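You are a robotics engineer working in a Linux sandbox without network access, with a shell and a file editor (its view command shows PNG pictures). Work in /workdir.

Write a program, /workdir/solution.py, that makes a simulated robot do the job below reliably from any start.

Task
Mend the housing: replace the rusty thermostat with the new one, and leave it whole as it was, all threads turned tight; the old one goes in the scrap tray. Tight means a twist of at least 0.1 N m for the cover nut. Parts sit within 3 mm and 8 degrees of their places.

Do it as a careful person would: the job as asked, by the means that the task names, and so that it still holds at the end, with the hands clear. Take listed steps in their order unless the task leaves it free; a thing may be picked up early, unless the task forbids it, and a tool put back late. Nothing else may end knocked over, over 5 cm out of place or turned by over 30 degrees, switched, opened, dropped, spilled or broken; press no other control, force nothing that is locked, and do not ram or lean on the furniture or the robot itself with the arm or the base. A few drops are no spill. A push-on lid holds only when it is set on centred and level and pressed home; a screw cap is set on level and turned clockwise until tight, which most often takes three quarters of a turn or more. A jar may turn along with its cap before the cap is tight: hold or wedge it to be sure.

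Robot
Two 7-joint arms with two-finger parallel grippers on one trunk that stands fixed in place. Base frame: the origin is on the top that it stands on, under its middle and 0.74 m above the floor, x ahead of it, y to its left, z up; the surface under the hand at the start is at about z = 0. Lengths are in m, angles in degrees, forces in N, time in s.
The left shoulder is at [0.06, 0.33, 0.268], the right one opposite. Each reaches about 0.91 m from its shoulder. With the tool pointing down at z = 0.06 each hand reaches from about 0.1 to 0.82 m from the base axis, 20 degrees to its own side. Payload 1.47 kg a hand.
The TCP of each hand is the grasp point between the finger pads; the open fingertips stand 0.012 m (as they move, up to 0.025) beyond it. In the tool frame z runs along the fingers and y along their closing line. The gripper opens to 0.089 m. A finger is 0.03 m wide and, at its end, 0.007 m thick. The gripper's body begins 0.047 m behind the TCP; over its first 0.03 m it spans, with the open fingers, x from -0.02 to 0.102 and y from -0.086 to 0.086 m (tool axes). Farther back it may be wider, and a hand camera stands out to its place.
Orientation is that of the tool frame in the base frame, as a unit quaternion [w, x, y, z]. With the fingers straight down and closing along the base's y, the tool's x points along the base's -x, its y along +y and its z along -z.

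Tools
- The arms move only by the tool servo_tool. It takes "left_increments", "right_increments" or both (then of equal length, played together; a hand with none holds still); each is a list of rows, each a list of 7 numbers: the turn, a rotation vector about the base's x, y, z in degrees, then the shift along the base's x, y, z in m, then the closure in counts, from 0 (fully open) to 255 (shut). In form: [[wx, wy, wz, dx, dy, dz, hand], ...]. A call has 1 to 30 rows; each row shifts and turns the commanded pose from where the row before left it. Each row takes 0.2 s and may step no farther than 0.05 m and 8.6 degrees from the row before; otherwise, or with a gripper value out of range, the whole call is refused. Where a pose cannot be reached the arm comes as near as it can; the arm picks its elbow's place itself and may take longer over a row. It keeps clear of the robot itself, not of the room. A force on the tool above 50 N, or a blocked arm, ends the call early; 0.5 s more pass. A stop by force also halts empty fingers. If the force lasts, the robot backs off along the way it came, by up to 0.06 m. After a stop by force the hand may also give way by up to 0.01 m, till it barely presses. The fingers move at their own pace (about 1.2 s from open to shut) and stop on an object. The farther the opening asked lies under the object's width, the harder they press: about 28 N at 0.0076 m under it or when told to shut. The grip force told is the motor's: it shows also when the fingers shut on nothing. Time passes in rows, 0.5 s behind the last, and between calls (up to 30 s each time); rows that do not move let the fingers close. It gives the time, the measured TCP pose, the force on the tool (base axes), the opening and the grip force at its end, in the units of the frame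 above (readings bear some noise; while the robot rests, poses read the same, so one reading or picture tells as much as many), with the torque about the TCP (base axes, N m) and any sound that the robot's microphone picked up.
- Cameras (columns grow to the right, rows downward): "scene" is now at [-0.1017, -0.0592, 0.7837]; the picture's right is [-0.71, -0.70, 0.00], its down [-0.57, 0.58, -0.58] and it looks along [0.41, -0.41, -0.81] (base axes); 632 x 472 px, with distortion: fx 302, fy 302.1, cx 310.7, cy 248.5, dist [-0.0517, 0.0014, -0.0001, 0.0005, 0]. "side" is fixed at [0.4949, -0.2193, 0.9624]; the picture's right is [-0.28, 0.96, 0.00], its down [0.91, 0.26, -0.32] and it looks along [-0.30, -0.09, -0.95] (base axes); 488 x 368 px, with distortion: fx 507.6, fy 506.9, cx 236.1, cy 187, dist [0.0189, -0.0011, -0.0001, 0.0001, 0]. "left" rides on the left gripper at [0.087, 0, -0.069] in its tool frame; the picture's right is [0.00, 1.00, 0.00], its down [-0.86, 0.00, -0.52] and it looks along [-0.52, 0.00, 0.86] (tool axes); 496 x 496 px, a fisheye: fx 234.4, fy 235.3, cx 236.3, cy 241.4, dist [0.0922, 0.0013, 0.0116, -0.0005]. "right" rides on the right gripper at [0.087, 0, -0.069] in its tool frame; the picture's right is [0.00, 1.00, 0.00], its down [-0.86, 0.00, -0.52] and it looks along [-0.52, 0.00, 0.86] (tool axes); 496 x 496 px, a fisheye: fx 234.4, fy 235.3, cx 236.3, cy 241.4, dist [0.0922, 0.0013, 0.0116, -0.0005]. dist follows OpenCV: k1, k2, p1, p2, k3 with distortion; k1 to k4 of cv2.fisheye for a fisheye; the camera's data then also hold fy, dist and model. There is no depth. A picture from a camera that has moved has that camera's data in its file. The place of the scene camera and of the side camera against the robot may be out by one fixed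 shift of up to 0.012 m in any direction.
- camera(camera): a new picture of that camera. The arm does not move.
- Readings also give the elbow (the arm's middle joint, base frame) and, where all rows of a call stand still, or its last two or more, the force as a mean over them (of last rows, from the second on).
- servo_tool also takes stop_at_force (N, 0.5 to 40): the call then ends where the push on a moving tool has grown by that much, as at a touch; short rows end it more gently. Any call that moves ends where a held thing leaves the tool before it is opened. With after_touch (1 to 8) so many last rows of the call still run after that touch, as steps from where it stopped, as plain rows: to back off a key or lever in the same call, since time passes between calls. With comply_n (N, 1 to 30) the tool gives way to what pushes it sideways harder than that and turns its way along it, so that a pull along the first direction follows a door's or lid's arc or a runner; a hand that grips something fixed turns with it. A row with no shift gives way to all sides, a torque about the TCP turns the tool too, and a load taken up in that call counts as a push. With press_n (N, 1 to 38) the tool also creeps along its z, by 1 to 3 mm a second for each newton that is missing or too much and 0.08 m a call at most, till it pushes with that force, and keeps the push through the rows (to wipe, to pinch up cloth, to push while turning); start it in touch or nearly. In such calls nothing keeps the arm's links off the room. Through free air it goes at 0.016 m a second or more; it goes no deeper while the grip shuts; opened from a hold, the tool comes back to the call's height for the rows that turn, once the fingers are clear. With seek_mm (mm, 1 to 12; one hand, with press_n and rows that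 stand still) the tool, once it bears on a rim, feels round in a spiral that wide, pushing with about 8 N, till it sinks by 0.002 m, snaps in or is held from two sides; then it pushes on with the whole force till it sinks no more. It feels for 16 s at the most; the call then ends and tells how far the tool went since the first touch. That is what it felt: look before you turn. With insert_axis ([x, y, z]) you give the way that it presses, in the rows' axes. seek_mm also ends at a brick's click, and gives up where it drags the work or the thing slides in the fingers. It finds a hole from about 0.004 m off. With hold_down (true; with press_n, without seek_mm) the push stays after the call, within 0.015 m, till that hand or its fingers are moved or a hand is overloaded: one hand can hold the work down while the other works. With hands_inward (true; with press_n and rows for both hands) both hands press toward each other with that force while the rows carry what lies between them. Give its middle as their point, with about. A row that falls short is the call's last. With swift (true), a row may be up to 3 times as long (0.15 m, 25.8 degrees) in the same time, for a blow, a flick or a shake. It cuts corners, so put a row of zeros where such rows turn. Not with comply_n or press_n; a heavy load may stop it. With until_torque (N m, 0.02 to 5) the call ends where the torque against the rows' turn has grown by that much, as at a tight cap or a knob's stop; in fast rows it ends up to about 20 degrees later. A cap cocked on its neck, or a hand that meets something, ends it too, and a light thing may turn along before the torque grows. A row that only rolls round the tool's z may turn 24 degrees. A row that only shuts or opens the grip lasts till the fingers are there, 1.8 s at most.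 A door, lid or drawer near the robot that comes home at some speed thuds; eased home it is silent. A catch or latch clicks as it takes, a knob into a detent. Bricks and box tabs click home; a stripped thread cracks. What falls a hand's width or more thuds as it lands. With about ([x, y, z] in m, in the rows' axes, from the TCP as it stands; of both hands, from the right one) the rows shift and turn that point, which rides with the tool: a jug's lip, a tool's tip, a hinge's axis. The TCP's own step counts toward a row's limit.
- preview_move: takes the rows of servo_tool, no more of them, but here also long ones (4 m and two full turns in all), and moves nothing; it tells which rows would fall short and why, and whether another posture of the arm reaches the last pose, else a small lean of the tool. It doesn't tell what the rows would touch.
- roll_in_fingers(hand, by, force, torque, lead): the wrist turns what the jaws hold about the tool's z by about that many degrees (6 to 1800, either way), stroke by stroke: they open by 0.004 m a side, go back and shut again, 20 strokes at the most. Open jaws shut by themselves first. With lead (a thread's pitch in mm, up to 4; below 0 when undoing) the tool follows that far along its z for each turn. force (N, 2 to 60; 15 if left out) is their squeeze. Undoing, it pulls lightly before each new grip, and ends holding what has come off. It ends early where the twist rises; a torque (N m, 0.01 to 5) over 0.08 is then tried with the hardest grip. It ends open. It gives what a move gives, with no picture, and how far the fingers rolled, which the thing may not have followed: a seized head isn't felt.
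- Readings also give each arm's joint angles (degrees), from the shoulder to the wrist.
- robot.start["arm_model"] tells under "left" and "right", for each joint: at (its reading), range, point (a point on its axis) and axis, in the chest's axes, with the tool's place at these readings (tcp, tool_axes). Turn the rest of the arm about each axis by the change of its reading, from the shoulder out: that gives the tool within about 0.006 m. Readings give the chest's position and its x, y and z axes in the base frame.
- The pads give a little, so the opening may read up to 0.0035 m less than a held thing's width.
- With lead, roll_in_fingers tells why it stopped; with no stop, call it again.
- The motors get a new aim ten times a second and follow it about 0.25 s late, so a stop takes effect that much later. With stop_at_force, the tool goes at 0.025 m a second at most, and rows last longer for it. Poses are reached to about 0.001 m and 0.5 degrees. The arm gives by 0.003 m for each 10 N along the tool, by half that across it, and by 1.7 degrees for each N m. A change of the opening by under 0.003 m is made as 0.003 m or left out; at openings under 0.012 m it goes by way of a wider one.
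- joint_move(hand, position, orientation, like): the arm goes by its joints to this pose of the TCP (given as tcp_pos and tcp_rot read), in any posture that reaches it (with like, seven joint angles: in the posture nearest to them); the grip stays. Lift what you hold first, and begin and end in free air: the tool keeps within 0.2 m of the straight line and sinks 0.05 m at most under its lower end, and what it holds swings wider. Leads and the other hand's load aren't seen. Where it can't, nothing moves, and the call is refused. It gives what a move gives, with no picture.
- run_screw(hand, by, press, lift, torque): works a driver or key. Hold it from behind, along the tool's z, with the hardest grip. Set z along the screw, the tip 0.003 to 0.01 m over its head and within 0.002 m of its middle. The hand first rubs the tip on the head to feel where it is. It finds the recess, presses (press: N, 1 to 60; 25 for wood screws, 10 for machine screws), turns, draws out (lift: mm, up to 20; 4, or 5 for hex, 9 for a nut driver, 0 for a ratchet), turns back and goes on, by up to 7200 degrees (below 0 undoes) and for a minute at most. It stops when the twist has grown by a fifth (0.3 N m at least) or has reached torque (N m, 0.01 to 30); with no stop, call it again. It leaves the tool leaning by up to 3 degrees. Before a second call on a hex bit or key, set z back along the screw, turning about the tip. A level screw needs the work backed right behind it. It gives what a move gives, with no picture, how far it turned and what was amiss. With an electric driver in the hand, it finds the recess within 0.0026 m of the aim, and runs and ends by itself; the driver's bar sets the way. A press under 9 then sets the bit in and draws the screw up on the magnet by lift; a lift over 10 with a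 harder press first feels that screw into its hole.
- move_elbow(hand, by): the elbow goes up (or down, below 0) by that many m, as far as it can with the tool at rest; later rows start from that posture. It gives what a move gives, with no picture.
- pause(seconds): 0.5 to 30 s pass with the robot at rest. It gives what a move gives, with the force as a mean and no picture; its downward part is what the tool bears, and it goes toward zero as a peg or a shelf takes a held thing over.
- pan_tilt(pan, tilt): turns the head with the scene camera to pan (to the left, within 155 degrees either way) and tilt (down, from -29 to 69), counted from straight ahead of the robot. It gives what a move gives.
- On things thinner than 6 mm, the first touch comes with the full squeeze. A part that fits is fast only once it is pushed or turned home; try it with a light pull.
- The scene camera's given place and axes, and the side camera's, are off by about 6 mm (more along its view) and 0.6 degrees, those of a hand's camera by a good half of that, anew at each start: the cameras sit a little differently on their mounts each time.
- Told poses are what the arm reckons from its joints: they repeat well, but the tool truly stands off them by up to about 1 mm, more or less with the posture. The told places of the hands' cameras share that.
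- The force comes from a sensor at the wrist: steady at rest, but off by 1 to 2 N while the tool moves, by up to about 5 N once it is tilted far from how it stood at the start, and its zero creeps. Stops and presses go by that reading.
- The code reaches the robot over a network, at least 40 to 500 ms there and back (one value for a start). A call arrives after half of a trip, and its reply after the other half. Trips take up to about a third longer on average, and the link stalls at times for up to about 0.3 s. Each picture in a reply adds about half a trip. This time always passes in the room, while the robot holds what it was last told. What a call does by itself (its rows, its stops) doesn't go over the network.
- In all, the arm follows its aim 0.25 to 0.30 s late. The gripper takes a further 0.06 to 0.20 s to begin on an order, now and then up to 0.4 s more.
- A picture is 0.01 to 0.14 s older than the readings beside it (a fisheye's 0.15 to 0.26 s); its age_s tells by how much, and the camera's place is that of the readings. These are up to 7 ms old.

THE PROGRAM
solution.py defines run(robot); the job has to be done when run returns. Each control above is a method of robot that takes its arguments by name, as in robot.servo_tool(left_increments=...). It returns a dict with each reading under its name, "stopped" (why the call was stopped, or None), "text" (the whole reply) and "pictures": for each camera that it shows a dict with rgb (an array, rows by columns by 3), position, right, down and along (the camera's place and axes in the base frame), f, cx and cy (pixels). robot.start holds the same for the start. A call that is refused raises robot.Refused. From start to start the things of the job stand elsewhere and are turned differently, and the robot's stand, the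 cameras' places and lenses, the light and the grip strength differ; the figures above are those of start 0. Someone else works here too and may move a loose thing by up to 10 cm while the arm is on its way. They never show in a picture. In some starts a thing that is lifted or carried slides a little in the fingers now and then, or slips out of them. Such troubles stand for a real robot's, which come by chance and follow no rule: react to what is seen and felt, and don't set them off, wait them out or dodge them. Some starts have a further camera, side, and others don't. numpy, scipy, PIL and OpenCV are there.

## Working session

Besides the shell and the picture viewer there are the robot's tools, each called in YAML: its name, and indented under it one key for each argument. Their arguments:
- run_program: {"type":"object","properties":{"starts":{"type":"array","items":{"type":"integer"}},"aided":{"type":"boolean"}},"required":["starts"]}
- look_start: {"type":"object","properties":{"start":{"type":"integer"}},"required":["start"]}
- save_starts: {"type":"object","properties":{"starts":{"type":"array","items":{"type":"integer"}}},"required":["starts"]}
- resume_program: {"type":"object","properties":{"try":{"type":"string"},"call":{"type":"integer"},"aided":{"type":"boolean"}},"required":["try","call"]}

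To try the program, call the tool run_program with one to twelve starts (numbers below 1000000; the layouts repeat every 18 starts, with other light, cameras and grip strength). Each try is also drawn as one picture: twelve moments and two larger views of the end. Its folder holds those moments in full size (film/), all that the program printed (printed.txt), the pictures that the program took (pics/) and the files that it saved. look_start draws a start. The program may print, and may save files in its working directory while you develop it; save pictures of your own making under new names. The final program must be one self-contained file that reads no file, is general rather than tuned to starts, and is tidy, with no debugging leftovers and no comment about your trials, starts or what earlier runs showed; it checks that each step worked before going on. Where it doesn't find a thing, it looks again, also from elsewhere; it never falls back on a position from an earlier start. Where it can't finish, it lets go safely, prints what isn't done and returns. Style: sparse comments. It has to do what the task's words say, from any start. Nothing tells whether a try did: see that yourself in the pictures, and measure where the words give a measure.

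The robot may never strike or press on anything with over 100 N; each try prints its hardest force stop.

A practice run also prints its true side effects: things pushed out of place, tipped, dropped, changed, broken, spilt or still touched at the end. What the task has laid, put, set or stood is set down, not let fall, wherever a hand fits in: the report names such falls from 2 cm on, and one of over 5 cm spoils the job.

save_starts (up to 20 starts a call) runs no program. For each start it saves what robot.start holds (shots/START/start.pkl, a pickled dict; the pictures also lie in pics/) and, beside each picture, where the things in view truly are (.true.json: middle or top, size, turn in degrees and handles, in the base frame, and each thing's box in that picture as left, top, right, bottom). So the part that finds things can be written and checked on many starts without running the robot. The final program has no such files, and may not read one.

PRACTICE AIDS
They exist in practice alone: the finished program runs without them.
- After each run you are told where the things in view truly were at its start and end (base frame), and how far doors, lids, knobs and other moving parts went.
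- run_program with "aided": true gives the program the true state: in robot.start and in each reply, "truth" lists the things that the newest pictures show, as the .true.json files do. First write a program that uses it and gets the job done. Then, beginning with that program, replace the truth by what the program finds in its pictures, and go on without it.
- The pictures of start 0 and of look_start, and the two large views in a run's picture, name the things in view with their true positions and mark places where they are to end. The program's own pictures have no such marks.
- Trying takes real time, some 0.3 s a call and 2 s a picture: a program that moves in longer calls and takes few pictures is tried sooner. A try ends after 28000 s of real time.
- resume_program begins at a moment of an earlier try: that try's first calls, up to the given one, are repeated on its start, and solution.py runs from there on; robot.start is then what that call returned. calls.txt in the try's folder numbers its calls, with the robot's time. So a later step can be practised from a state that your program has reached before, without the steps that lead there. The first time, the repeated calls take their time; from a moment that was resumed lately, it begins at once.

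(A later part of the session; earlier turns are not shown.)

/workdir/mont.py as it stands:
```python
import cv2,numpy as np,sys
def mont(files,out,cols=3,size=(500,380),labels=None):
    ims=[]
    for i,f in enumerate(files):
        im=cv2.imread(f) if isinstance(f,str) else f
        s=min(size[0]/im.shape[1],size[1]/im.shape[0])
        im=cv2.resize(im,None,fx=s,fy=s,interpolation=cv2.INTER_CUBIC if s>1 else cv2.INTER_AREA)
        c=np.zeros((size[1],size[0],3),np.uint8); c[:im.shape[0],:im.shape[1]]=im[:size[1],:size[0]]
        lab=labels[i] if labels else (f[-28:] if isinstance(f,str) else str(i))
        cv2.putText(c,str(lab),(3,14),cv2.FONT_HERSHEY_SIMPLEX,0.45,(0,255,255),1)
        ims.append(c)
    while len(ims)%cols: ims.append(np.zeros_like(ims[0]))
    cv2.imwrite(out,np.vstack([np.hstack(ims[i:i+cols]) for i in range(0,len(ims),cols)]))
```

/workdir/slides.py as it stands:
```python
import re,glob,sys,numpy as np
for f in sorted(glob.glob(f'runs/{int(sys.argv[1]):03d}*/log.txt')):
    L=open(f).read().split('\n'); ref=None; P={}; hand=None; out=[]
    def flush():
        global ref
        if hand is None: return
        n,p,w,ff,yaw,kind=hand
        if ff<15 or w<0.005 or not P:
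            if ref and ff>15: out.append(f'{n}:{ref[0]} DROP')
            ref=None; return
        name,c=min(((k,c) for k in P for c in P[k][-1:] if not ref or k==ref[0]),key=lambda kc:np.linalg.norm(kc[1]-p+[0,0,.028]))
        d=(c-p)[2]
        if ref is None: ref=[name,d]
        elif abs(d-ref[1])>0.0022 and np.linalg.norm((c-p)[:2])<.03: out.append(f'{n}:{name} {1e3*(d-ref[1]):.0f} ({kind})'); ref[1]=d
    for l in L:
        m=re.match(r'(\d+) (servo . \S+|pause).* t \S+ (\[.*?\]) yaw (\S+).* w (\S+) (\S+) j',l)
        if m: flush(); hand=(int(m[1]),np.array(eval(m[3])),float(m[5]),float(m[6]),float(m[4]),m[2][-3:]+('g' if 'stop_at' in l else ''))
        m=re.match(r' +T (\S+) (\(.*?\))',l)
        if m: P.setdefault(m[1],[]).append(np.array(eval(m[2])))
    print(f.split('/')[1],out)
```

run_program:
  starts: [3,8,14,100,101,102,103,105,106,107,108,109]
  aided: true

```text
start 3: the program ran to its end; ended at 939 s after 580 calls; force stops 0; side effects: none; picture: runs/022_start3/film.png
truly, at the start (base frame, m): new thermostat middle [0.16, -0.114, 0.024], turned -55.0 degrees; outlet cover middle [0.26, -0.02, 0.093], turned -90.0 degrees; cover nut middle [0.26, 0.028, 0.099], turned -90.0 degrees; cover nut middle [0.26, -0.068, 0.099], turned -90.0 degrees; rusty thermostat middle [0.26, -0.02, 0.057], turned -90.0 degrees; stat scrap top [0.316, -0.254, 0.004], turned -83.0 degrees; thermostat housing leaflet middle [0.55, 0.035, 0.133], turned -79.0 degrees; scrap tray middle [0.316, -0.254, 0.018], turned -83.0 degrees
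truly, at the end (base frame, m): new thermostat middle [0.261, -0.02, 0.057], turned 91.0 degrees; outlet cover middle [0.26, -0.019, 0.093], turned -90.0 degrees; cover nut middle [0.26, 0.028, 0.099], turned 82.0 degrees; cover nut middle [0.26, -0.068, 0.099], turned -78.0 degrees; rusty thermostat middle [0.317, -0.253, 0.028], turned -83.0 degrees; stat scrap top [0.316, -0.254, 0.004], turned -83.0 degrees; blue banded camshaft middle [0.319, 0.52, 0.033], turned -90.0 degrees; red banded camshaft middle [0.383, 0.52, 0.033], turned -90.0 degrees; bearing bridge middle [0.257, 0.563, 0.009], turned 0.0 degrees; bearing bridge middle [0.207, 0.563, 0.009], turned 0.0 degrees; flange nut middle [0.257, 0.447, 0.007], turned -90.0 degrees; flange nut middle [0.207, 0.447, 0.007], turned -90.0 degrees; flange nut middle [0.257, 0.401, 0.007], turned -90.0 degrees; flange nut middle [0.207, 0.401, 0.007], turned -90.0 degrees
The thermostat is replaced and the housing is closed tight.

start 8: the program ran to its end; ended at 1340 s after 826 calls; force stops 0; side effects: none; picture: runs/022_start8/film.png
truly, at the start (base frame, m): new thermostat middle [0.174, 0.139, 0.024], turned -71.0 degrees; outlet cover middle [0.26, -0.02, 0.093], turned -90.0 degrees; cover nut middle [0.26, 0.028, 0.099], turned -90.0 degrees; cover nut middle [0.26, -0.068, 0.099], turned -90.0 degrees; stat scrap top [0.151, -0.185, 0.004], turned -116.0 degrees; thermostat housing leaflet middle [0.546, -0.128, 0.133], turned -91.0 degrees; scrap tray middle [0.151, -0.185, 0.018], turned -116.0 degrees
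truly, at the end (base frame, m): new thermostat middle [0.261, -0.02, 0.057], turned -89.0 degrees; outlet cover middle [0.26, -0.02, 0.093], turned -90.0 degrees; cover nut middle [0.26, 0.028, 0.099], turned 82.0 degrees; cover nut middle [0.26, -0.068, 0.099], turned 83.0 degrees; rusty thermostat middle [0.151, -0.186, 0.028], turned 64.0 degrees; stat scrap top [0.151, -0.185, 0.004], turned -116.0 degrees; blue banded camshaft middle [0.319, 0.52, 0.033], turned -90.0 degrees; red banded camshaft middle [0.383, 0.52, 0.033], turned -90.0 degrees; bearing bridge middle [0.257, 0.563, 0.009], turned 0.0 degrees; bearing bridge middle [0.207, 0.563, 0.009], turned 0.0 degrees; flange nut middle [0.257, 0.447, 0.007], turned -90.0 degrees; flange nut middle [0.207, 0.447, 0.007], turned -90.0 degrees; flange nut middle [0.257, 0.401, 0.007], turned -90.0 degrees; flange nut middle [0.207, 0.401, 0.007], turned -90.0 degrees
Trying to put the rusty thermostat in the scrap tray: the rusty thermostat did not come up
Trying to put the rusty thermostat in the scrap tray: the rusty thermostat is not where it was
Trying to put the rusty thermostat in the scrap tray: the rusty thermostat is not where it was
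Trying to put the rusty thermostat in the scrap tray: the rusty thermostat did not come up
Trying to put the rusty thermostat in the scrap tray: the rusty thermostat is not where it was
The thermostat is replaced and the housing is closed tight.

start 14: the program ran to its end; ended at 1152 s after 699 calls; force stops 0; side effects: none; picture: runs/022_start14/film.png
truly, at the start (base frame, m): new thermostat middle [0.076, -0.174, 0.024], turned -43.0 degrees; outlet cover middle [0.21, -0.17, 0.093], turned -90.0 degrees; cover nut middle [0.21, -0.122, 0.099], turned -90.0 degrees; cover nut middle [0.21, -0.218, 0.099], turned -90.0 degrees; rusty thermostat middle [0.21, -0.17, 0.057], turned -90.0 degrees; stat scrap top [0.207, -0.366, 0.004], turned -121.0 degrees; thermostat housing leaflet middle [0.521, -0.216, 0.133], turned -87.0 degrees; scrap tray middle [0.207, -0.366, 0.018], turned -121.0 degrees
truly, at the end (base frame, m): new thermostat middle [0.211, -0.17, 0.057], turned -90.0 degrees; outlet cover middle [0.21, -0.17, 0.093], turned -90.0 degrees; cover nut middle [0.21, -0.122, 0.099], turned 81.0 degrees; cover nut middle [0.21, -0.218, 0.099], turned 142.0 degrees; rusty thermostat middle [0.205, -0.369, 0.028], turned -91.0 degrees; stat scrap top [0.207, -0.366, 0.004], turned -121.0 degrees; blue banded camshaft middle [0.269, 0.37, 0.033], turned -90.0 degrees; red banded camshaft middle [0.333, 0.37, 0.033], turned -90.0 degrees; bearing bridge middle [0.207, 0.413, 0.009], turned 0.0 degrees; bearing bridge middle [0.157, 0.413, 0.009], turned 0.0 degrees; scrap tray middle [0.207, -0.366, 0.018], turned -121.0 degrees
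Trying to put the cover back on: stopped in row 9 (left hand): the held thing left the tool; the commanded pose is now the measured one
Trying to put a nut back on and turn it tight: the fingers did not get hold of the nut
The thermostat is replaced and the housing is closed tight.

start 100: the program ran to its end; ended at 905 s after 552 calls; force stops 0; side effects: none; picture: runs/022_start100/film.png
truly, at the start (base frame, m): new thermostat middle [0.085, 0.103, 0.024], turned 95.0 degrees; outlet cover middle [0.26, -0.02, 0.093], turned -90.0 degrees; cover nut middle [0.26, 0.028, 0.099], turned -90.0 degrees; cover nut middle [0.26, -0.068, 0.099], turned -90.0 degrees; stat scrap top [0.154, -0.164, 0.004], turned -60.0 degrees; thermostat housing leaflet middle [0.448, -0.044, 0.133], turned -101.0 degrees; scrap tray middle [0.154, -0.164, 0.018], turned -60.0 degrees; flange nut middle [0.257, 0.401, 0.007], turned -90.0 degrees
truly, at the end (base frame, m): new thermostat middle [0.26, -0.02, 0.057], turned 90.0 degrees; outlet cover middle [0.26, -0.02, 0.093], turned -90.0 degrees; cover nut middle [0.26, 0.028, 0.099], turned 80.0 degrees; cover nut middle [0.26, -0.068, 0.099], turned 23.0 degrees; rusty thermostat middle [0.154, -0.164, 0.028], turned -30.0 degrees; stat scrap top [0.154, -0.164, 0.004], turned -60.0 degrees; blue banded camshaft middle [0.319, 0.52, 0.033], turned -90.0 degrees; red banded camshaft middle [0.383, 0.52, 0.033], turned -90.0 degrees; bearing bridge middle [0.257, 0.563, 0.009], turned 0.0 degrees; bearing bridge middle [0.207, 0.563, 0.009], turned 0.0 degrees; flange nut middle [0.257, 0.447, 0.007], turned -90.0 degrees; flange nut middle [0.207, 0.447, 0.007], turned -90.0 degrees; flange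 nut middle [0.257, 0.401, 0.007], turned -90.0 degrees; flange nut middle [0.207, 0.401, 0.007], turned -90.0 degrees
The thermostat is replaced and the housing is closed tight.

start 101: the program ran to its end; ended at 1235 s after 663 calls; force stops 0; side effects: none; picture: runs/022_start101/film.png
truly, at the start (base frame, m): new thermostat middle [0.106, -0.067, 0.024], turned -155.0 degrees; outlet cover middle [0.26, -0.02, 0.093], turned -90.0 degrees; cover nut middle [0.26, 0.028, 0.099], turned -90.0 degrees; cover nut middle [0.26, -0.068, 0.099], turned -90.0 degrees; rusty thermostat middle [0.26, -0.02, 0.057], turned -90.0 degrees; stat scrap top [0.227, -0.217, 0.004], turned -91.0 degrees; thermostat housing leaflet middle [0.491, 0.009, 0.133], turned -101.0 degrees; scrap tray middle [0.227, -0.217, 0.018], turned -91.0 degrees
truly, at the end (base frame, m): new thermostat middle [0.261, -0.02, 0.057], turned -90.0 degrees; outlet cover middle [0.26, -0.019, 0.093], turned -90.0 degrees; cover nut middle [0.26, 0.028, 0.099], turned 82.0 degrees; cover nut middle [0.26, -0.068, 0.099], turned 14.0 degrees; rusty thermostat middle [0.225, -0.215, 0.028], turned -62.0 degrees; stat scrap top [0.227, -0.217, 0.004], turned -91.0 degrees; blue banded camshaft middle [0.319, 0.52, 0.033], turned -90.0 degrees; red banded camshaft middle [0.383, 0.52, 0.033], turned -90.0 degrees; bearing bridge middle [0.257, 0.563, 0.009], turned 0.0 degrees; bearing bridge middle [0.207, 0.563, 0.009], turned 0.0 degrees; flange nut middle [0.257, 0.447, 0.007], turned -90.0 degrees; flange nut middle [0.207, 0.447, 0.007], turned -90.0 degrees; flange nut middle [0.257, 0.401, 0.007], turned -90.0 degrees; flange nut middle [0.207, 0.401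, 0.007], turned -90.0 degrees
Trying to put a nut back on and turn it tight: the nut is not where it was
The thermostat is replaced and the housing is closed tight.

start 102: the program ran to its end; ended at 975 s after 569 calls; force stops 0; side effects: none; picture: runs/022_start102/film.png
truly, at the start (base frame, m): new thermostat middle [0.181, 0.153, 0.025], turned 17.0 degrees; outlet cover middle [0.26, -0.02, 0.093], turned -90.0 degrees; cover nut middle [0.26, 0.028, 0.099], turned -90.0 degrees; cover nut middle [0.26, -0.068, 0.099], turned -90.0 degrees; rusty thermostat middle [0.26, -0.02, 0.057], turned -90.0 degrees; stat scrap top [0.238, -0.226, 0.004], turned -105.0 degrees; thermostat housing leaflet middle [0.52, -0.08, 0.133], turned -72.0 degrees; scrap tray middle [0.238, -0.226, 0.018], turned -105.0 degrees
truly, at the end (base frame, m): new thermostat middle [0.26, -0.021, 0.057], turned 92.0 degrees; outlet cover middle [0.261, -0.02, 0.093], turned -90.0 degrees; cover nut middle [0.26, 0.028, 0.099], turned 80.0 degrees; cover nut middle [0.26, -0.068, 0.099], turned 86.0 degrees; rusty thermostat middle [0.239, -0.227, 0.028], turned -76.0 degrees; stat scrap top [0.238, -0.226, 0.004], turned -105.0 degrees; blue banded camshaft middle [0.319, 0.52, 0.033], turned -90.0 degrees; red banded camshaft middle [0.383, 0.52, 0.033], turned -90.0 degrees; bearing bridge middle [0.257, 0.563, 0.009], turned 0.0 degrees; bearing bridge middle [0.207, 0.563, 0.009], turned 0.0 degrees; flange nut middle [0.257, 0.447, 0.007], turned -90.0 degrees; flange nut middle [0.207, 0.447, 0.007], turned -90.0 degrees; flange nut middle [0.257, 0.401, 0.007], turned -90.0 degrees; flange nut middle [0.207, 0.401, 0.007], turned -90.0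 degrees
The thermostat is replaced and the housing is closed tight.

start 103: the program ran to its end; ended at 963 s after 547 calls; force stops 0; side effects: none; picture: runs/022_start103/film.png
truly, at the start (base frame, m): new thermostat middle [0.287, 0.098, 0.025], turned -26.0 degrees; outlet cover middle [0.26, -0.12, 0.093], turned -90.0 degrees; cover nut middle [0.26, -0.072, 0.099], turned -90.0 degrees; cover nut middle [0.26, -0.168, 0.099], turned -90.0 degrees; stat scrap top [0.27, -0.344, 0.004], turned -95.0 degrees; thermostat housing leaflet middle [0.558, -0.155, 0.133], turned -84.0 degrees; scrap tray middle [0.27, -0.344, 0.018], turned -95.0 degrees
truly, at the end (base frame, m): new thermostat middle [0.26, -0.12, 0.057], turned -90.0 degrees; outlet cover middle [0.26, -0.12, 0.093], turned -90.0 degrees; cover nut middle [0.26, -0.072, 0.099], turned 79.0 degrees; cover nut middle [0.26, -0.168, 0.099], turned 85.0 degrees; rusty thermostat middle [0.27, -0.345, 0.028], turned -93.0 degrees; stat scrap top [0.27, -0.344, 0.004], turned -95.0 degrees; blue banded camshaft middle [0.319, 0.42, 0.033], turned -90.0 degrees; red banded camshaft middle [0.383, 0.42, 0.033], turned -90.0 degrees; bearing bridge middle [0.257, 0.463, 0.009], turned 0.0 degrees; bearing bridge middle [0.207, 0.463, 0.009], turned 0.0 degrees; scrap tray middle [0.27, -0.344, 0.018], turned -95.0 degrees; flange nut middle [0.257, 0.347, 0.007], turned -90.0 degrees; flange nut middle [0.207, 0.347, 0.007], turned -90.0 degrees
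The thermostat is replaced and the housing is closed tight.

start 105: the program ran to its end; ended at 1006 s after 593 calls; force stops 0; side effects: none; picture: runs/022_start105/film.png
truly, at the start (base frame, m): new thermostat middle [0.093, -0.097, 0.024], turned -141.0 degrees; outlet cover middle [0.21, -0.07, 0.093], turned -90.0 degrees; cover nut middle [0.21, -0.022, 0.099], turned -90.0 degrees; cover nut middle [0.21, -0.118, 0.099], turned -90.0 degrees; rusty thermostat middle [0.21, -0.07, 0.057], turned -90.0 degrees; stat scrap top [0.236, -0.244, 0.004], turned -92.0 degrees; thermostat housing leaflet middle [0.487, -0.063, 0.133], turned -75.0 degrees; scrap tray middle [0.236, -0.244, 0.018], turned -92.0 degrees
truly, at the end (base frame, m): new thermostat middle [0.211, -0.07, 0.057], turned -90.0 degrees; outlet cover middle [0.21, -0.07, 0.093], turned -91.0 degrees; cover nut middle [0.21, -0.022, 0.099], turned 81.0 degrees; cover nut middle [0.21, -0.118, 0.099], turned 142.0 degrees; rusty thermostat middle [0.237, -0.244, 0.028], turned -62.0 degrees; stat scrap top [0.236, -0.244, 0.004], turned -92.0 degrees; blue banded camshaft middle [0.269, 0.47, 0.033], turned -90.0 degrees; red banded camshaft middle [0.333, 0.47, 0.033], turned -90.0 degrees; bearing bridge middle [0.207, 0.513, 0.009], turned 0.0 degrees; bearing bridge middle [0.157, 0.513, 0.009], turned 0.0 degrees; flange nut middle [0.207, 0.397, 0.007], turned -90.0 degrees; flange nut middle [0.157, 0.397, 0.007], turned -90.0 degrees; flange nut middle [0.207, 0.351, 0.007], turned -90.0 degrees
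The thermostat is replaced and the housing is closed tight.

start 106: the program ran to its end; ended at 924 s after 572 calls; force stops 0; side effects: none; picture: runs/022_start106/film.png
truly, at the start (base frame, m): new thermostat middle [0.273, 0.091, 0.025], turned -96.0 degrees; outlet cover middle [0.26, -0.02, 0.093], turned -90.0 degrees; cover nut middle [0.26, 0.028, 0.099], turned -90.0 degrees; cover nut middle [0.26, -0.068, 0.099], turned -90.0 degrees; stat scrap top [0.134, -0.134, 0.004], turned -98.0 degrees; thermostat housing leaflet middle [0.47, 0.008, 0.133], turned -107.0 degrees; flange nut middle [0.257, 0.401, 0.007], turned -90.0 degrees; scrap tray middle [0.134, -0.134, 0.018], turned -98.0 degrees; flange nut middle [0.207, 0.401, 0.007], turned -90.0 degrees
truly, at the end (base frame, m): new thermostat middle [0.26, -0.02, 0.057], turned 90.0 degrees; outlet cover middle [0.261, -0.02, 0.093], turned -90.0 degrees; cover nut middle [0.26, 0.028, 0.099], turned 80.0 degrees; cover nut middle [0.26, -0.068, 0.099], turned 84.0 degrees; rusty thermostat middle [0.134, -0.131, 0.028], turned -38.0 degrees; stat scrap top [0.134, -0.134, 0.004], turned -98.0 degrees; blue banded camshaft middle [0.319, 0.52, 0.033], turned -90.0 degrees; red banded camshaft middle [0.383, 0.52, 0.033], turned -90.0 degrees; bearing bridge middle [0.257, 0.563, 0.009], turned 0.0 degrees; bearing bridge middle [0.207, 0.563, 0.009], turned 0.0 degrees; flange nut middle [0.257, 0.447, 0.007], turned -90.0 degrees; flange nut middle [0.207, 0.447, 0.007], turned -90.0 degrees; flange nut middle [0.257, 0.401, 0.007], turned -90.0 degrees; flange nut middle [0.207, 0.401, 0.007], turned -90.0 degrees
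Trying to seat the new thermostat: the fingers met something at the new thermostat
The thermostat is replaced and the housing is closed tight.

start 107: the program ran to its end; ended at 986 s after 647 calls; force stops 0; side effects: none; picture: runs/022_start107/film.png
truly, at the start (base frame, m): new thermostat middle [0.346, 0.059, 0.024], turned -95.0 degrees; outlet cover middle [0.26, -0.02, 0.093], turned -90.0 degrees; cover nut middle [0.26, 0.028, 0.099], turned -90.0 degrees; cover nut middle [0.26, -0.068, 0.099], turned -90.0 degrees; stat scrap top [0.149, -0.172, 0.004], turned -60.0 degrees; thermostat housing leaflet middle [0.529, -0.112, 0.133], turned -82.0 degrees; scrap tray middle [0.149, -0.172, 0.018], turned -60.0 degrees; flange nut middle [0.257, 0.401, 0.007], turned -90.0 degrees; flange nut middle [0.207, 0.401, 0.007], turned -90.0 degrees
truly, at the end (base frame, m): new thermostat middle [0.26, -0.02, 0.057], turned 91.0 degrees; outlet cover middle [0.26, -0.02, 0.093], turned -90.0 degrees; cover nut middle [0.26, 0.028, 0.099], turned 79.0 degrees; cover nut middle [0.26, -0.068, 0.099], turned 85.0 degrees; rusty thermostat middle [0.147, -0.173, 0.028], turned -30.0 degrees; stat scrap top [0.149, -0.172, 0.004], turned -60.0 degrees; blue banded camshaft middle [0.319, 0.52, 0.033], turned -90.0 degrees; red banded camshaft middle [0.383, 0.52, 0.033], turned -90.0 degrees; bearing bridge middle [0.257, 0.563, 0.009], turned 0.0 degrees; bearing bridge middle [0.207, 0.563, 0.009], turned 0.0 degrees; flange nut middle [0.257, 0.447, 0.007], turned -90.0 degrees; flange nut middle [0.207, 0.447, 0.007], turned -90.0 degrees; flange nut middle [0.257, 0.401, 0.007], turned -90.0 degrees; flange nut middle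 [0.207, 0.401, 0.007], turned -90.0 degrees
Trying to seat the new thermostat: the new thermostat is not where it was
Trying to put a nut back on and turn it tight: the nut does not sit right
The thermostat is replaced and the housing is closed tight.

start 108: the program ran to its end; ended at 1098 s after 645 calls; force stops 0; side effects: none; picture: runs/022_start108/film.png
truly, at the start (base frame, m): new thermostat middle [0.278, -0.062, 0.024], turned 173.0 degrees; outlet cover middle [0.26, -0.32, 0.093], turned -90.0 degrees; cover nut middle [0.26, -0.272, 0.099], turned -90.0 degrees; cover nut middle [0.26, -0.368, 0.099], turned -90.0 degrees; rusty thermostat middle [0.26, -0.32, 0.057], turned -90.0 degrees; stat scrap top [0.187, -0.544, 0.004], turned -98.0 degrees; thermostat housing leaflet middle [0.512, -0.252, 0.133], turned -76.0 degrees; scrap tray middle [0.187, -0.544, 0.018], turned -98.0 degrees; red banded camshaft middle [0.383, 0.22, 0.033], turned -90.0 degrees; flange nut middle [0.257, 0.101, 0.007], turned -90.0 degrees; blue banded camshaft middle [0.319, 0.22, 0.033], turned -90.0 degrees; flange nut middle [0.257, 0.147, 0.007], turned -90.0 degrees; flange nut middle [0.207, 0.101, 0.007], turned -90.0 degrees; flange nut middle [0.207, 0.147, 0.007], turned -90.0 degrees; bearing bridge middle [0.257, 0.263, 0.009], turned 0.0 degrees
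truly, at the end (base frame, m): new thermostat middle [0.261, -0.32, 0.057], turned 90.0 degrees; outlet cover middle [0.26, -0.32, 0.093], turned -90.0 degrees; cover nut middle [0.26, -0.272, 0.099], turned 80.0 degrees; cover nut middle [0.26, -0.368, 0.099], turned 84.0 degrees; rusty thermostat middle [0.184, -0.542, 0.028], turned -161.0 degrees; stat scrap top [0.187, -0.544, 0.004], turned -98.0 degrees; scrap tray middle [0.187, -0.544, 0.018], turned -98.0 degrees
Trying to take a nut off: no hand has room to turn the nut
Trying to seat the new thermostat: stopped in row 13 (right hand): the held thing left the tool; the commanded pose is now the measured one
The thermostat is replaced and the housing is closed tight.

start 109: the program ran to its end; ended at 836 s after 542 calls; force stops 0; side effects: none; picture: runs/022_start109/film.png
truly, at the start (base frame, m): new thermostat middle [0.329, 0.091, 0.025], turned 167.0 degrees; outlet cover middle [0.26, -0.02, 0.093], turned -90.0 degrees; cover nut middle [0.26, 0.028, 0.099], turned -90.0 degrees; cover nut middle [0.26, -0.068, 0.099], turned -90.0 degrees; rusty thermostat middle [0.26, -0.02, 0.057], turned -90.0 degrees; stat scrap top [0.209, -0.229, 0.004], turned -92.0 degrees; thermostat housing leaflet middle [0.497, 0.053, 0.133], turned -84.0 degrees; scrap tray middle [0.209, -0.229, 0.018], turned -92.0 degrees
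truly, at the end (base frame, m): new thermostat middle [0.261, -0.02, 0.057], turned 90.0 degrees; outlet cover middle [0.26, -0.02, 0.093], turned -90.0 degrees; cover nut middle [0.26, 0.028, 0.099], turned 81.0 degrees; cover nut middle [0.26, -0.068, 0.099], turned 82.0 degrees; rusty thermostat middle [0.208, -0.229, 0.028], turned -62.0 degrees; stat scrap top [0.209, -0.229, 0.004], turned -92.0 degrees; blue banded camshaft middle [0.319, 0.52, 0.033], turned -90.0 degrees; red banded camshaft middle [0.383, 0.52, 0.033], turned -90.0 degrees; bearing bridge middle [0.257, 0.563, 0.009], turned 0.0 degrees; bearing bridge middle [0.207, 0.563, 0.009], turned 0.0 degrees; flange nut middle [0.257, 0.447, 0.007], turned -90.0 degrees; flange nut middle [0.207, 0.447, 0.007], turned -90.0 degrees; flange nut middle [0.257, 0.401, 0.007], turned -90.0 degrees; flange nut middle [0.207, 0.401, 0.007], turned -90.0 degrees
The thermostat is replaced and the housing is closed tight.
```

```bash
cd /workdir && cp solution.py tmp/sol_022.py && cp -r parts tmp/parts_022; for d in runs/022_*; do echo $d $(grep REAL $d/log.txt); grep ">> tight" $d/log.txt | sed 's/  */ /g' | cut -c1-170; done; python3 slides.py 22 2>&1 | tail -40; cat tb.sh
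```

```text
runs/022_start100 REAL 1035 CPU 26
>> tight [0. 0.17 0.2 0.23 0.2 0.24 0.34] [-0.01 -0.01 -0.02 -0.01 -0.02 -0.03 -0.03 -0.03 -0.02 -0.02 -0.02] 92.825
>> tight [0. 0.09 0.14 0.15 0.17 0.19 0.25 0.27] [-0.01 0. -0.01 -0.01 -0.01 0.01 0. 0. -0.01 -0.01 -0.01 -0.01] 92.2
runs/022_start101 REAL 1323 CPU 65
>> tight [0. 0.15 0.17 0.15 0.24 0.24] [-0.01 -0.01 -0.01 -0.01 -0.01 -0.01 0. 0. 0. 0.01 0. 0. ] 92.2
>> tight [0. 0.1 0.15 0.18 0.18 0.22 0.23] [ 0. -0.01 -0.01 0.01 0. -0.01 0. -0.01 0.01 -0.01 -0.01] 92.825
runs/022_start102 REAL 1126 CPU 26
>> tight [0. 0.14 0.2 0.23] [0.03 0.02 0.02 0.02 0.02 0.03 0.01 0.02 0. 0.02 0.03] 92.825
>> tight [0. 0.1 0.16 0.14 0.14 0.2 0.21 0.27] [0.05 0.03 0.02 0.04 0.01 0.03 0.05 0.04 0.06 0.04 0.02 0.06] 92.2
runs/022_start103 REAL 1104 CPU 25
>> tight [0. 0.13 0.16 0.11 0.21 0.27] [ 0.02 0.01 0.02 0.02 0.02 0.02 0.02 0.01 0. -0.01 0.01] 92.825
>> tight [0. 0.1 0.08 0.13 0.14 0.16 0.21 0.29] [ 0.02 0.02 0.02 0.02 0.02 0.02 0.02 0.02 -0.01 0.01 0.02] 92.825
runs/022_start105 REAL 1098 CPU 27
>> tight [0. 0.09 0.17 0.19 0.23 0.27] [0.01 0.01 0. 0.02 0.01 0.01 0. 0. 0. 0. 0.01] 92.825
>> tight [0. 0.05 0.14 0.17 0.18 0.23 0.24] [ 0.01 -0.01 0. -0.01 0.01 0.01 0.01 0.02 0.01 -0.02 0. 0. ] 92.2
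runs/022_start106 REAL 1113 CPU 29
>> tight [0. 0.09 0.14 0.21 0.24] [ 0. 0.01 0.01 -0.02 0.01 0.02 0. 0. -0.01 -0.02 -0.01 0.04] 92.2
>> tight [0. 0.11 0.08 0.14 0.15 0.2 0.27] [ 0. 0.01 -0.02 0.01 0.01 -0.02 -0.01 -0.01 -0.03 -0.01 0. ] 92.825
runs/022_start107 REAL 1108 CPU 46
>> tight [0. 0.16 0.19 0.2 0.24] [ 0.01 0. 0.01 0. 0. 0. 0.01 0.01 -0.02 -0.02 -0.01 0. ] 92.2
>> tight [0. 0.08 0.12 0.18 0.17 0.22 0.21] [ 0. 0.01 0.01 0.01 0. 0. 0.01 -0.01 -0.01 0. 0. -0.05] 92.2
>> tight [0. 0.09 0.22 0.21] [0.05] 90.956
runs/022_start108 REAL 1237 CPU 49
>> tight [0. 0.17 0.09 0.17 0.28 0.3 ] [-0.01 -0.01 -0.02 0. -0.03 -0.02 -0.02 -0.01 0. 0.01 -0.01 -0.05] 92.2
>> tight [0. 0.11 0.15 0.08 0.11 0.25 0.26] [ 0.01 0.02 0.01 -0.01 0. 0.01 0.01 -0.01 -0.01 0.01 0. ] 92.825
runs/022_start109 REAL 955 CPU 26
>> tight [0. 0.1 0.14 0.15 0.19 0.29 0.24] [ 0.01 0.02 0.02 0.02 0.02 0.01 0.02 0.02 0.01 -0.01 0.01] 92.825
>> tight [0. 0.07 0.14 0.21 0.24] [0.01 0.01 0.01 0.01 0. 0.01 0.01 0.02 0.01 0.01 0. ] 92.825
runs/022_start14 REAL 1298 CPU 77
>> tight [0. 0.11 0.15 0.14 0.25 0.31] [ 0.02 0. 0. 0.01 0.01 0.02 -0.01 -0.01 0.01 0. 0. ] 92.825
>> tight [0. 0.11 0.12 0.13 0.14 0.16 0.24 0.26] [ 0. 0.02 0.02 0.02 -0.01 0. -0.01 0. 0. -0.01 0. ] 92.825
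runs/022_start3 REAL 1135 CPU 26
>> tight [0. 0.15 0.17 0.24 0.28] [ 0.03 0.01 0.01 0.02 0.02 0.02 0.01 0.02 -0.01 0.01 -0.01 0.01] 92.2
>> tight [0. 0.06 0.14 0.09 0.2 0.15 0.23 0.26] [ 0. 0. 0. 0.02 0. 0. 0.01 0. 0. -0.01 -0.01] 92.825
runs/022_start8 REAL 1448 CPU 126
>> tight [0. 0.13 0.08 0.16 0.23 0.2 0.26 0.21] [0.01 0. 0. 0.01 0.01 0.01 0.01 0.01 0. 0.01 0. ] 92.825
>> tight [0. 0.12 0.14 0.16 0.17 0.21 0.22] [ 0. -0.01 -0.01 -0.01 -0.01 -0.01 0.01 -0.01 0. -0.01 0. ] 92.825
022_start100 []
022_start101 []
022_start102 []
022_start103 []
022_start105 ['236:cover -3 (n22)', '356:cover -2 ( n1)']
022_start106 ['230:cover -2 (n24)']
022_start107 []
022_start108 ['340:new DROP']
022_start109 []
022_start14 []
022_start3 ['273:old -4 (n18)']
022_start8 ['231:cover -3 (n18)', '266:old DROP', '508:old -2 (n14)']
#!/bin/bash
# tb.sh run start pattern before after
grep -B${4:-8} -A${5:-0} -m${6:-9} "${3:-TROUBLE}" runs/$(printf %03d $1)_start$2/log.txt | grep -v 'every row is in reach' | sed 's/ j \[[^]]*\]//; s/stopped in row \([0-9]*\) ([a-z]* hand):/STOP\1/; s/the force on the tool changed by as much as was asked.*/force/; s/.stop_at_force.: /sf/; s/{.seconds.: 0.5}//' | cut -c1-${W:-175}
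```

```bash
cd /workdir && ./tb.sh 22 8 TROUBLE 12 3 5
```

```text
258 servo r n17 g189  t 416.0 [0.2757, -0.0193, 0.143] yaw -179.5 tilt 11.9 F [0.0, 0.2, -0.2] Tz 0.0 w 0.0224 0.1 
259 pause r   t 417.1 [0.2756, -0.0193, 0.1431] yaw -179.4 tilt 11.9 F [0.1, 0.4, -0.1] Tz 0.01 w 0.0224 0.0 
260 camera right
>> locate rusty thermostat [259.01 -19.22  57.  ] yaw 179.985 tilt 0.0 moved [-0.67  0.3  -0.  ] alike 0.673 col [0.83]
261 servo r n1 g189  t 418.3 [0.2705, -0.019, 0.1248] yaw -179.9 tilt 11.9 F [0.1, 0.1, 0.1] Tz 0.0 w 0.0224 0.0 
262 servo r n2 g189  t 419.3 [0.2701, -0.0193, 0.1246] yaw -179.9 tilt 11.9 F [0.4, 0.5, 0.5] Tz 0.02 w 0.0224 0.0 
263 servo r n11 g189 {sf5} t 422.1 [0.2636, -0.0197, 0.0939] yaw -179.9 tilt 11.9 F [0.2, 0.1, 0.1] Tz 0.0 w 0.0224 0.1 
264 servo r n1 g255  t 423.5 [0.2637, -0.0197, 0.094] yaw -179.9 tilt 11.9 F [0.2, -0.1, 0.2] Tz -0.01 w 0.0122 27.8 
265 pause r   t 424.6 [0.2637, -0.0197, 0.094] yaw -179.9 tilt 11.9 F [0.1, -0.2, 0.3] Tz 0.0 w 0.0122 27.9 
266 servo r n17 g255 {sf12} t 427.5 [0.2637, -0.0196, 0.1277] yaw -179.9 tilt 11.9 F [0.2, -0.2, 0.2] Tz -0.01 w 0.0 22.9 STOP12 the held thing left the tool; the commanded po
      T old (0.262, -0.021, 0.058) -80.0 4
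>> TROUBLE the rusty thermostat did not come up
## Trying to put the rusty thermostat in the scrap tray: the rusty thermostat did not come up
267 pause r   t 428.6 [0.2637, -0.0196, 0.1276] yaw -179.9 tilt 11.9 F [0.2, -0.2, 0.4] Tz -0.01 w 0.0 23.0 
268 servo r n1 g189  t 430.0 [0.2636, -0.0196, 0.1275] yaw -179.9 tilt 11.9 F [0.2, -0.2, 0.4] Tz -0.01 w 0.0227 0.0 
--
>> rescue rusty thermostat 174.878 1012 218 65 6 0.031 61 50
314 move_ l  {'by': 0.2} t 518.1 [0.2603, -0.0194, 0.1603] yaw -130.3 tilt 0.1 F [0.1, 0.6, -0.1] Tz 0.01 w 0.089 0.0 left hand out of reach, approached as far as the arm can:
315 servo l n1 g140  t 519.8 [0.2604, -0.0194, 0.1604] yaw -130.3 tilt 0.1 F [0.1, 0.5, -0.3] Tz 0.0 w 0.0403 0.0 
317 servo l n11 g140  t 522.7 [0.2619, -0.0203, 0.1634] yaw 163.2 tilt 0.2 F [0.0, 0.5, 0.0] Tz 0.01 w 0.0403 0.1 
318 pause l   t 523.8 [0.2619, -0.0202, 0.1634] yaw 163.3 tilt 0.2 F [0.2, 0.4, 0.0] Tz 0.01 w 0.0403 0.1 
319 camera left
321 servo l n19 g140  t 528.5 [0.2601, -0.0734, 0.1172] yaw 93.7 tilt 60.9 F [0.6, 0.8, -0.2] Tz 0.13 w 0.0403 0.0 
322 pause l   t 529.6 [0.26, -0.0732, 0.1164] yaw 93.6 tilt 61.0 F [0.4, 1.0, -0.4] Tz 0.11 w 0.0403 0.2 
323 camera left
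>> locate rusty thermostat [261.83 -20.39  63.71] yaw -89.725 tilt 174.878 moved [0. 0. 0.] alike 0.439 col [0.38]
>> TROUBLE the rusty thermostat is not where it was
## Trying to put the rusty thermostat in the scrap tray: the rusty thermostat is not where it was
324 pause l   t 531.2 [0.26, -0.0732, 0.1164] yaw 93.6 tilt 61.0 F [0.3, 1.0, -0.5] Tz 0.1 w 0.0403 0.0 
325 servo l n10 g140 {sf10} t 533.9 [0.2597, -0.1128, 0.1376] yaw 93.7 tilt 60.8 F [0.6, 0.5, -0.5] Tz 0.13 w 0.0403 0.1 left hand out of reach, approached as far as the arm c
--
>> rescue rusty thermostat 177.032 1258 213 65 0 0.031 58 60
343 move_ r  {'by': 0.2} t 568.1 [0.2997, -0.5795, 0.3795] yaw 135.0 tilt 0.1 F [0.1, 0.2, 0.5] Tz 0.0 w 0.089 0.1 right hand out of reach, approached as far as the arm can: r
344 servo r n1 g140  t 569.7 [0.2996, -0.5795, 0.3796] yaw 135.0 tilt 0.1 F [0.2, 0.3, 0.5] Tz 0.01 w 0.04 0.1 
346 servo r n24 g140  t 575.2 [0.2614, -0.0209, 0.1649] yaw -86.3 tilt 0.3 F [0.2, -0.1, 0.0] Tz -0.01 w 0.04 0.1 
347 pause r   t 576.3 [0.2615, -0.0211, 0.1654] yaw -86.3 tilt 0.2 F [0.1, 0.2, 0.2] Tz 0.01 w 0.04 0.1 
348 camera right
350 servo r n19 g140  t 581.0 [0.2055, -0.0035, 0.115] yaw -16.2 tilt 58.1 F [0.3, 0.4, 0.2] Tz -0.05 w 0.04 0.0 
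351 pause r   t 582.1 [0.2058, -0.0039, 0.1153] yaw -16.2 tilt 57.9 F [0.2, 0.3, 0.4] Tz -0.05 w 0.04 0.1 
352 camera right
>> locate rusty thermostat [261.88 -20.43  64.77] yaw -33.003 tilt 177.032 moved [0. 0. 0.] alike 0.434 col [0.61]
>> TROUBLE the rusty thermostat is not where it was
## Trying to put the rusty thermostat in the scrap tray: the rusty thermostat is not where it was
353 pause r   t 583.7 [0.2058, -0.0039, 0.1152] yaw -16.2 tilt 57.9 F [0.2, 0.3, 0.4] Tz -0.06 w 0.04 0.1 
354 servo r n11 g140 {sf10} t 587.1 [0.1792, 0.0043, 0.1322] yaw -16.2 tilt 58.0 F [0.2, 0.2, -0.2] Tz -0.05 w 0.04 0.1 right hand out of reach, approached as far as the arm c
--
379 camera right
>> locate rusty thermostat [260.96 -17.1   65.29] yaw 64.758 tilt 177.833 moved [-0.81  3.47  0.23] alike 0.479 col [0.86]
380 servo r n1 g140  t 628.2 [0.2534, 0.0018, 0.1161] yaw -62.8 tilt 35.6 F [-0.1, 0.5, 0.0] Tz 0.01 w 0.0406 0.0 
381 servo r n2 g140  t 629.3 [0.2536, 0.0022, 0.1157] yaw -63.0 tilt 35.2 F [0.0, 0.3, 0.4] Tz 0.0 w 0.0406 0.1 
382 servo r n2 g140  t 630.3 [0.2535, 0.0027, 0.1156] yaw -63.0 tilt 35.2 F [0.2, 0.0, -0.1] Tz -0.02 w 0.0406 0.0 
383 servo r n10 g140 {sf5} t 632.9 [0.2604, -0.0134, 0.0918] yaw -63.0 tilt 35.2 F [0.2, 0.2, 0.0] Tz -0.01 w 0.0406 0.0 
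      T old (0.261, -0.022, 0.058) -81.0 4
384 servo r n1 g255  t 634.1 [0.2592, -0.0134, 0.0927] yaw -62.9 tilt 35.2 F [-2.7, -1.0, 3.4] Tz -0.05 w 0.0333 27.7 
      T old (0.262, -0.021, 0.059) -82.0 5
385 pause r   t 635.2 [0.2592, -0.0134, 0.0927] yaw -62.9 tilt 35.3 F [-2.6, -0.9, 3.3] Tz -0.06 w 0.0333 28.5 
386 servo r n17 g255 {sf12} t 637.4 [0.26, -0.0133, 0.1177] yaw -62.9 tilt 35.2 F [-0.4, -0.1, 0.2] Tz 0.03 w 0.0003 1.0 STOP10 the held thing left the tool; the commanded pos
      T old (0.264, -0.021, 0.058) -75.0 6
>> TROUBLE the rusty thermostat did not come up
## Trying to put the rusty thermostat in the scrap tray: the rusty thermostat did not come up
387 pause r   t 638.5 [0.2599, -0.0129, 0.118] yaw -62.9 tilt 35.2 F [0.2, 0.2, 0.1] Tz -0.02 w 0.0 18.9 
388 servo r n1 g140  t 640.1 [0.2599, -0.0129, 0.118] yaw -62.9 tilt 35.2 F [0.1, 0.2, 0.0] Tz -0.02 w 0.04 0.2 
--
>> rescue rusty thermostat 174.091 969 217 65 6 0.031 61 50
407 move_ l  {'by': 0.2} t 675.1 [0.3001, 0.5811, 0.3796] yaw -134.9 tilt 0.5 F [0.1, 0.3, -0.3] Tz 0.02 w 0.089 0.0 left hand out of reach, approached as far as the arm can: 
408 servo l n1 g140  t 676.7 [0.3001, 0.5811, 0.3795] yaw -134.9 tilt 0.5 F [0.1, 0.2, -0.2] Tz 0.02 w 0.0397 0.1 
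410 servo l n26 g140  t 682.6 [0.2627, -0.0215, 0.1634] yaw 153.7 tilt 0.1 F [-0.2, 0.2, -0.3] Tz 0.02 w 0.0397 0.0 
411 pause l   t 683.7 [0.2627, -0.0213, 0.1636] yaw 153.7 tilt 0.2 F [0.2, 0.4, 0.0] Tz 0.03 w 0.0397 0.0 
412 camera left
414 servo l n19 g140  t 688.5 [0.252, -0.0717, 0.1164] yaw 84.0 tilt 60.7 F [0.7, 1.1, -0.5] Tz 0.12 w 0.0397 0.1 
415 pause l   t 689.5 [0.2519, -0.0718, 0.1169] yaw 84.0 tilt 60.5 F [0.7, 1.0, -0.5] Tz 0.12 w 0.0397 0.1 
416 camera left
>> locate rusty thermostat [263.2  -20.9   63.46] yaw -105.042 tilt 174.091 moved [0. 0. 0.] alike 0.403 col [0.39]
>> TROUBLE the rusty thermostat is not where it was
## Trying to put the rusty thermostat in the scrap tray: the rusty thermostat is not where it was
417 pause l   t 691.1 [0.2519, -0.0718, 0.1169] yaw 84.0 tilt 60.5 F [0.6, 1.1, -0.5] Tz 0.11 w 0.0397 0.0 
418 servo l n11 g140 {sf10} t 693.9 [0.2452, -0.1086, 0.137] yaw 84.0 tilt 60.5 F [0.7, 1.1, -0.5] Tz 0.12 w 0.0397 0.0 left hand out of reach, approached as far as the arm ca
```

```bash
cd /workdir && for s in 8 14 101 106 107 108; do echo == $s; grep -nE ">> (recognise|lead|TROUBLE|rescue)" runs/022_start$s/log.txt | cut -c1-130; done
```

```text
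== 8
352:>> TROUBLE the rusty thermostat did not come up
371:>> recognise rusty thermostat [258.06 -16.68  78.07] 20.525 0.442
372:>> lead [259.05 -19.53  82.  ]
386:>> recognise rusty thermostat [261.83 -20.39  63.71] 174.878 0.697
406:>> rescue rusty thermostat 174.878 1012 218 65 6 0.031 61 50
418:>> TROUBLE the rusty thermostat is not where it was
436:>> recognise rusty thermostat [261.88 -20.43  64.77] 177.032 0.682
442:>> rescue rusty thermostat 177.032 1258 213 65 0 0.031 58 60
454:>> TROUBLE the rusty thermostat is not where it was
472:>> recognise rusty thermostat [261.77 -20.57  65.06] 178.441 0.726
476:>> rescue rusty thermostat 178.441 1395 212 100 0 0.031 37 45
498:>> TROUBLE the rusty thermostat did not come up
517:>> recognise rusty thermostat [263.2  -20.9   63.46] 174.091 0.711
523:>> rescue rusty thermostat 174.091 969 217 65 6 0.031 61 50
535:>> TROUBLE the rusty thermostat is not where it was
553:>> recognise rusty thermostat [263.24 -20.39  64.74] 173.884 0.712
557:>> rescue rusty thermostat 173.884 1166 218 100 0 0.031 39 35
611:>> recognise rusty thermostat [411.78 153.56  24.67] 102.258 0.462
612:>> lead [417.41 149.88   5.  ]
626:>> recognise rusty thermostat [418.94 157.91  24.23] 65.29 0.712
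629:>> rescue rusty thermostat 65.29 1690 2 0 0 0.053 30 35
680:>> recognise rusty thermostat [410.09 180.07  22.58] 0.906 0.769
== 14
481:>> TROUBLE stopped in row 9 (left hand): the held thing left the tool; the commanded pose is now the measured one
500:>> recognise cover [ 208.19 -177.3    91.14] 9.358 0.45
501:>> lead [361.62 103.39   5.  ]
515:>> recognise cover [360.72 113.87  31.14] 0.123 0.809
582:>> TROUBLE the fingers did not get hold of the nut
601:>> recognise nut [ 319.58 -145.92    7.11] 3.645 0.0
602:>> lead [321.27  52.34  12.  ]
616:>> recognise nut [320.56  59.57   6.17] 0.801 0.0
617:>> recognise nut [338.51  -0.39 107.58] 77.213 0.0
618:>> lead [ 391.27 -171.66   12.  ]
634:>> recognise nut [ 398.9  -171.49    6.31] 2.094 0.86
== 101
492:>> TROUBLE the nut is not where it was
510:>> recognise nut [ 317.64 -210.18   11.79] 14.0 0.0
511:>> lead [ 404.74 -110.7    68.  ]
527:>> recognise nut [ 406.79 -110.03   54.53] 120.669 0.517
528:>> recognise nut [361.06 -60.55 128.16] 108.311 0.385
529:>> lead [ 306.74 -110.7    19.  ]
543:>> recognise nut [ 316.1  -106.49    7.74] 23.013 0.504
544:>> recognise nut [247.69 -73.66  53.59] 102.426 0.377
545:>> lead [145.74  -5.7   12.  ]
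559:>> recognise nut [139.72   1.25   6.25] 4.516 0.0
560:>> recognise nut [205.06 -26.32 109.52] 83.704 0.0
574:>> recognise nut [ 322.23 -205.7     5.59] 11.393 0.0
575:>> lead [ 294. -298.   12.]
589:>> recognise nut [ 297.02 -303.73    5.49] 2.24 0.734
== 106
384:>> TROUBLE the fingers met something at the new thermostat
402:>> recognise new thermostat [272.57  90.39  24.62] 12.001 0.822
== 107
399:>> TROUBLE the new thermostat is not where it was
417:>> recognise new thermostat [345.61  58.25  28.43] 4.026 0.0
418:>> lead [366.84   2.38  40.  ]
432:>> recognise new thermostat [369.17  -6.26  23.44] 0.52 0.823
822:>> TROUBLE the nut does not sit right
840:>> recognise nut [260.03  27.58  97.96] 5.056 0.618
== 108
61:>> TROUBLE no hand has room to turn the nut
87:>> recognise nut [ 260.77 -367.76   97.98] 1.527 0.777
457:>> TROUBLE stopped in row 13 (right hand): the held thing left the tool; the commanded pose is now the measured one
476:>> recognise new thermostat [ 299.87 -224.99  157.33] 15.357 0.0
477:>> lead [ 309.45 -160.55   47.  ]
491:>> recognise new thermostat [ 310.96 -153.62   30.09] 0.029 0.983
```

```bash
cd /workdir && awk '$1>=268 && $1<=313 && $2=="camera"' runs/022_start8/log.txt | tr '\n' ' '; cat wv.py
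```

```text
274 camera right 278 camera right 282 camera right 287 camera right 291 camera right 295 camera right 303 camera left 307 camera left 311 camera left from data import *
from dims import overlay
from mont import mont
import core
def wview(f):
    """view with the mount and world known to the program when it was taken"""
    d=rec(f); w=d['world']; v=view(d,Pose(*w['mount']))
    v.things=[Thing(getattr(core,n),Pose(p,R)) for n,p,R,l in w['things']]
    for t,(n,p,R,l) in zip(v.things,w['things']): t.name=n; t.held=l
    v.get=lambda n:[t for t in v.things if t.name==n]
    return v
def P(run,s,n): return f'runs/{run:03d}_start{s}/p{n:03d}.pkl'
def allp(run,s): return sorted(glob.glob(f'runs/{run:03d}_start{s}/p*.pkl'),key=lambda f:int(f.split('/p')[-1][:-4]))
```

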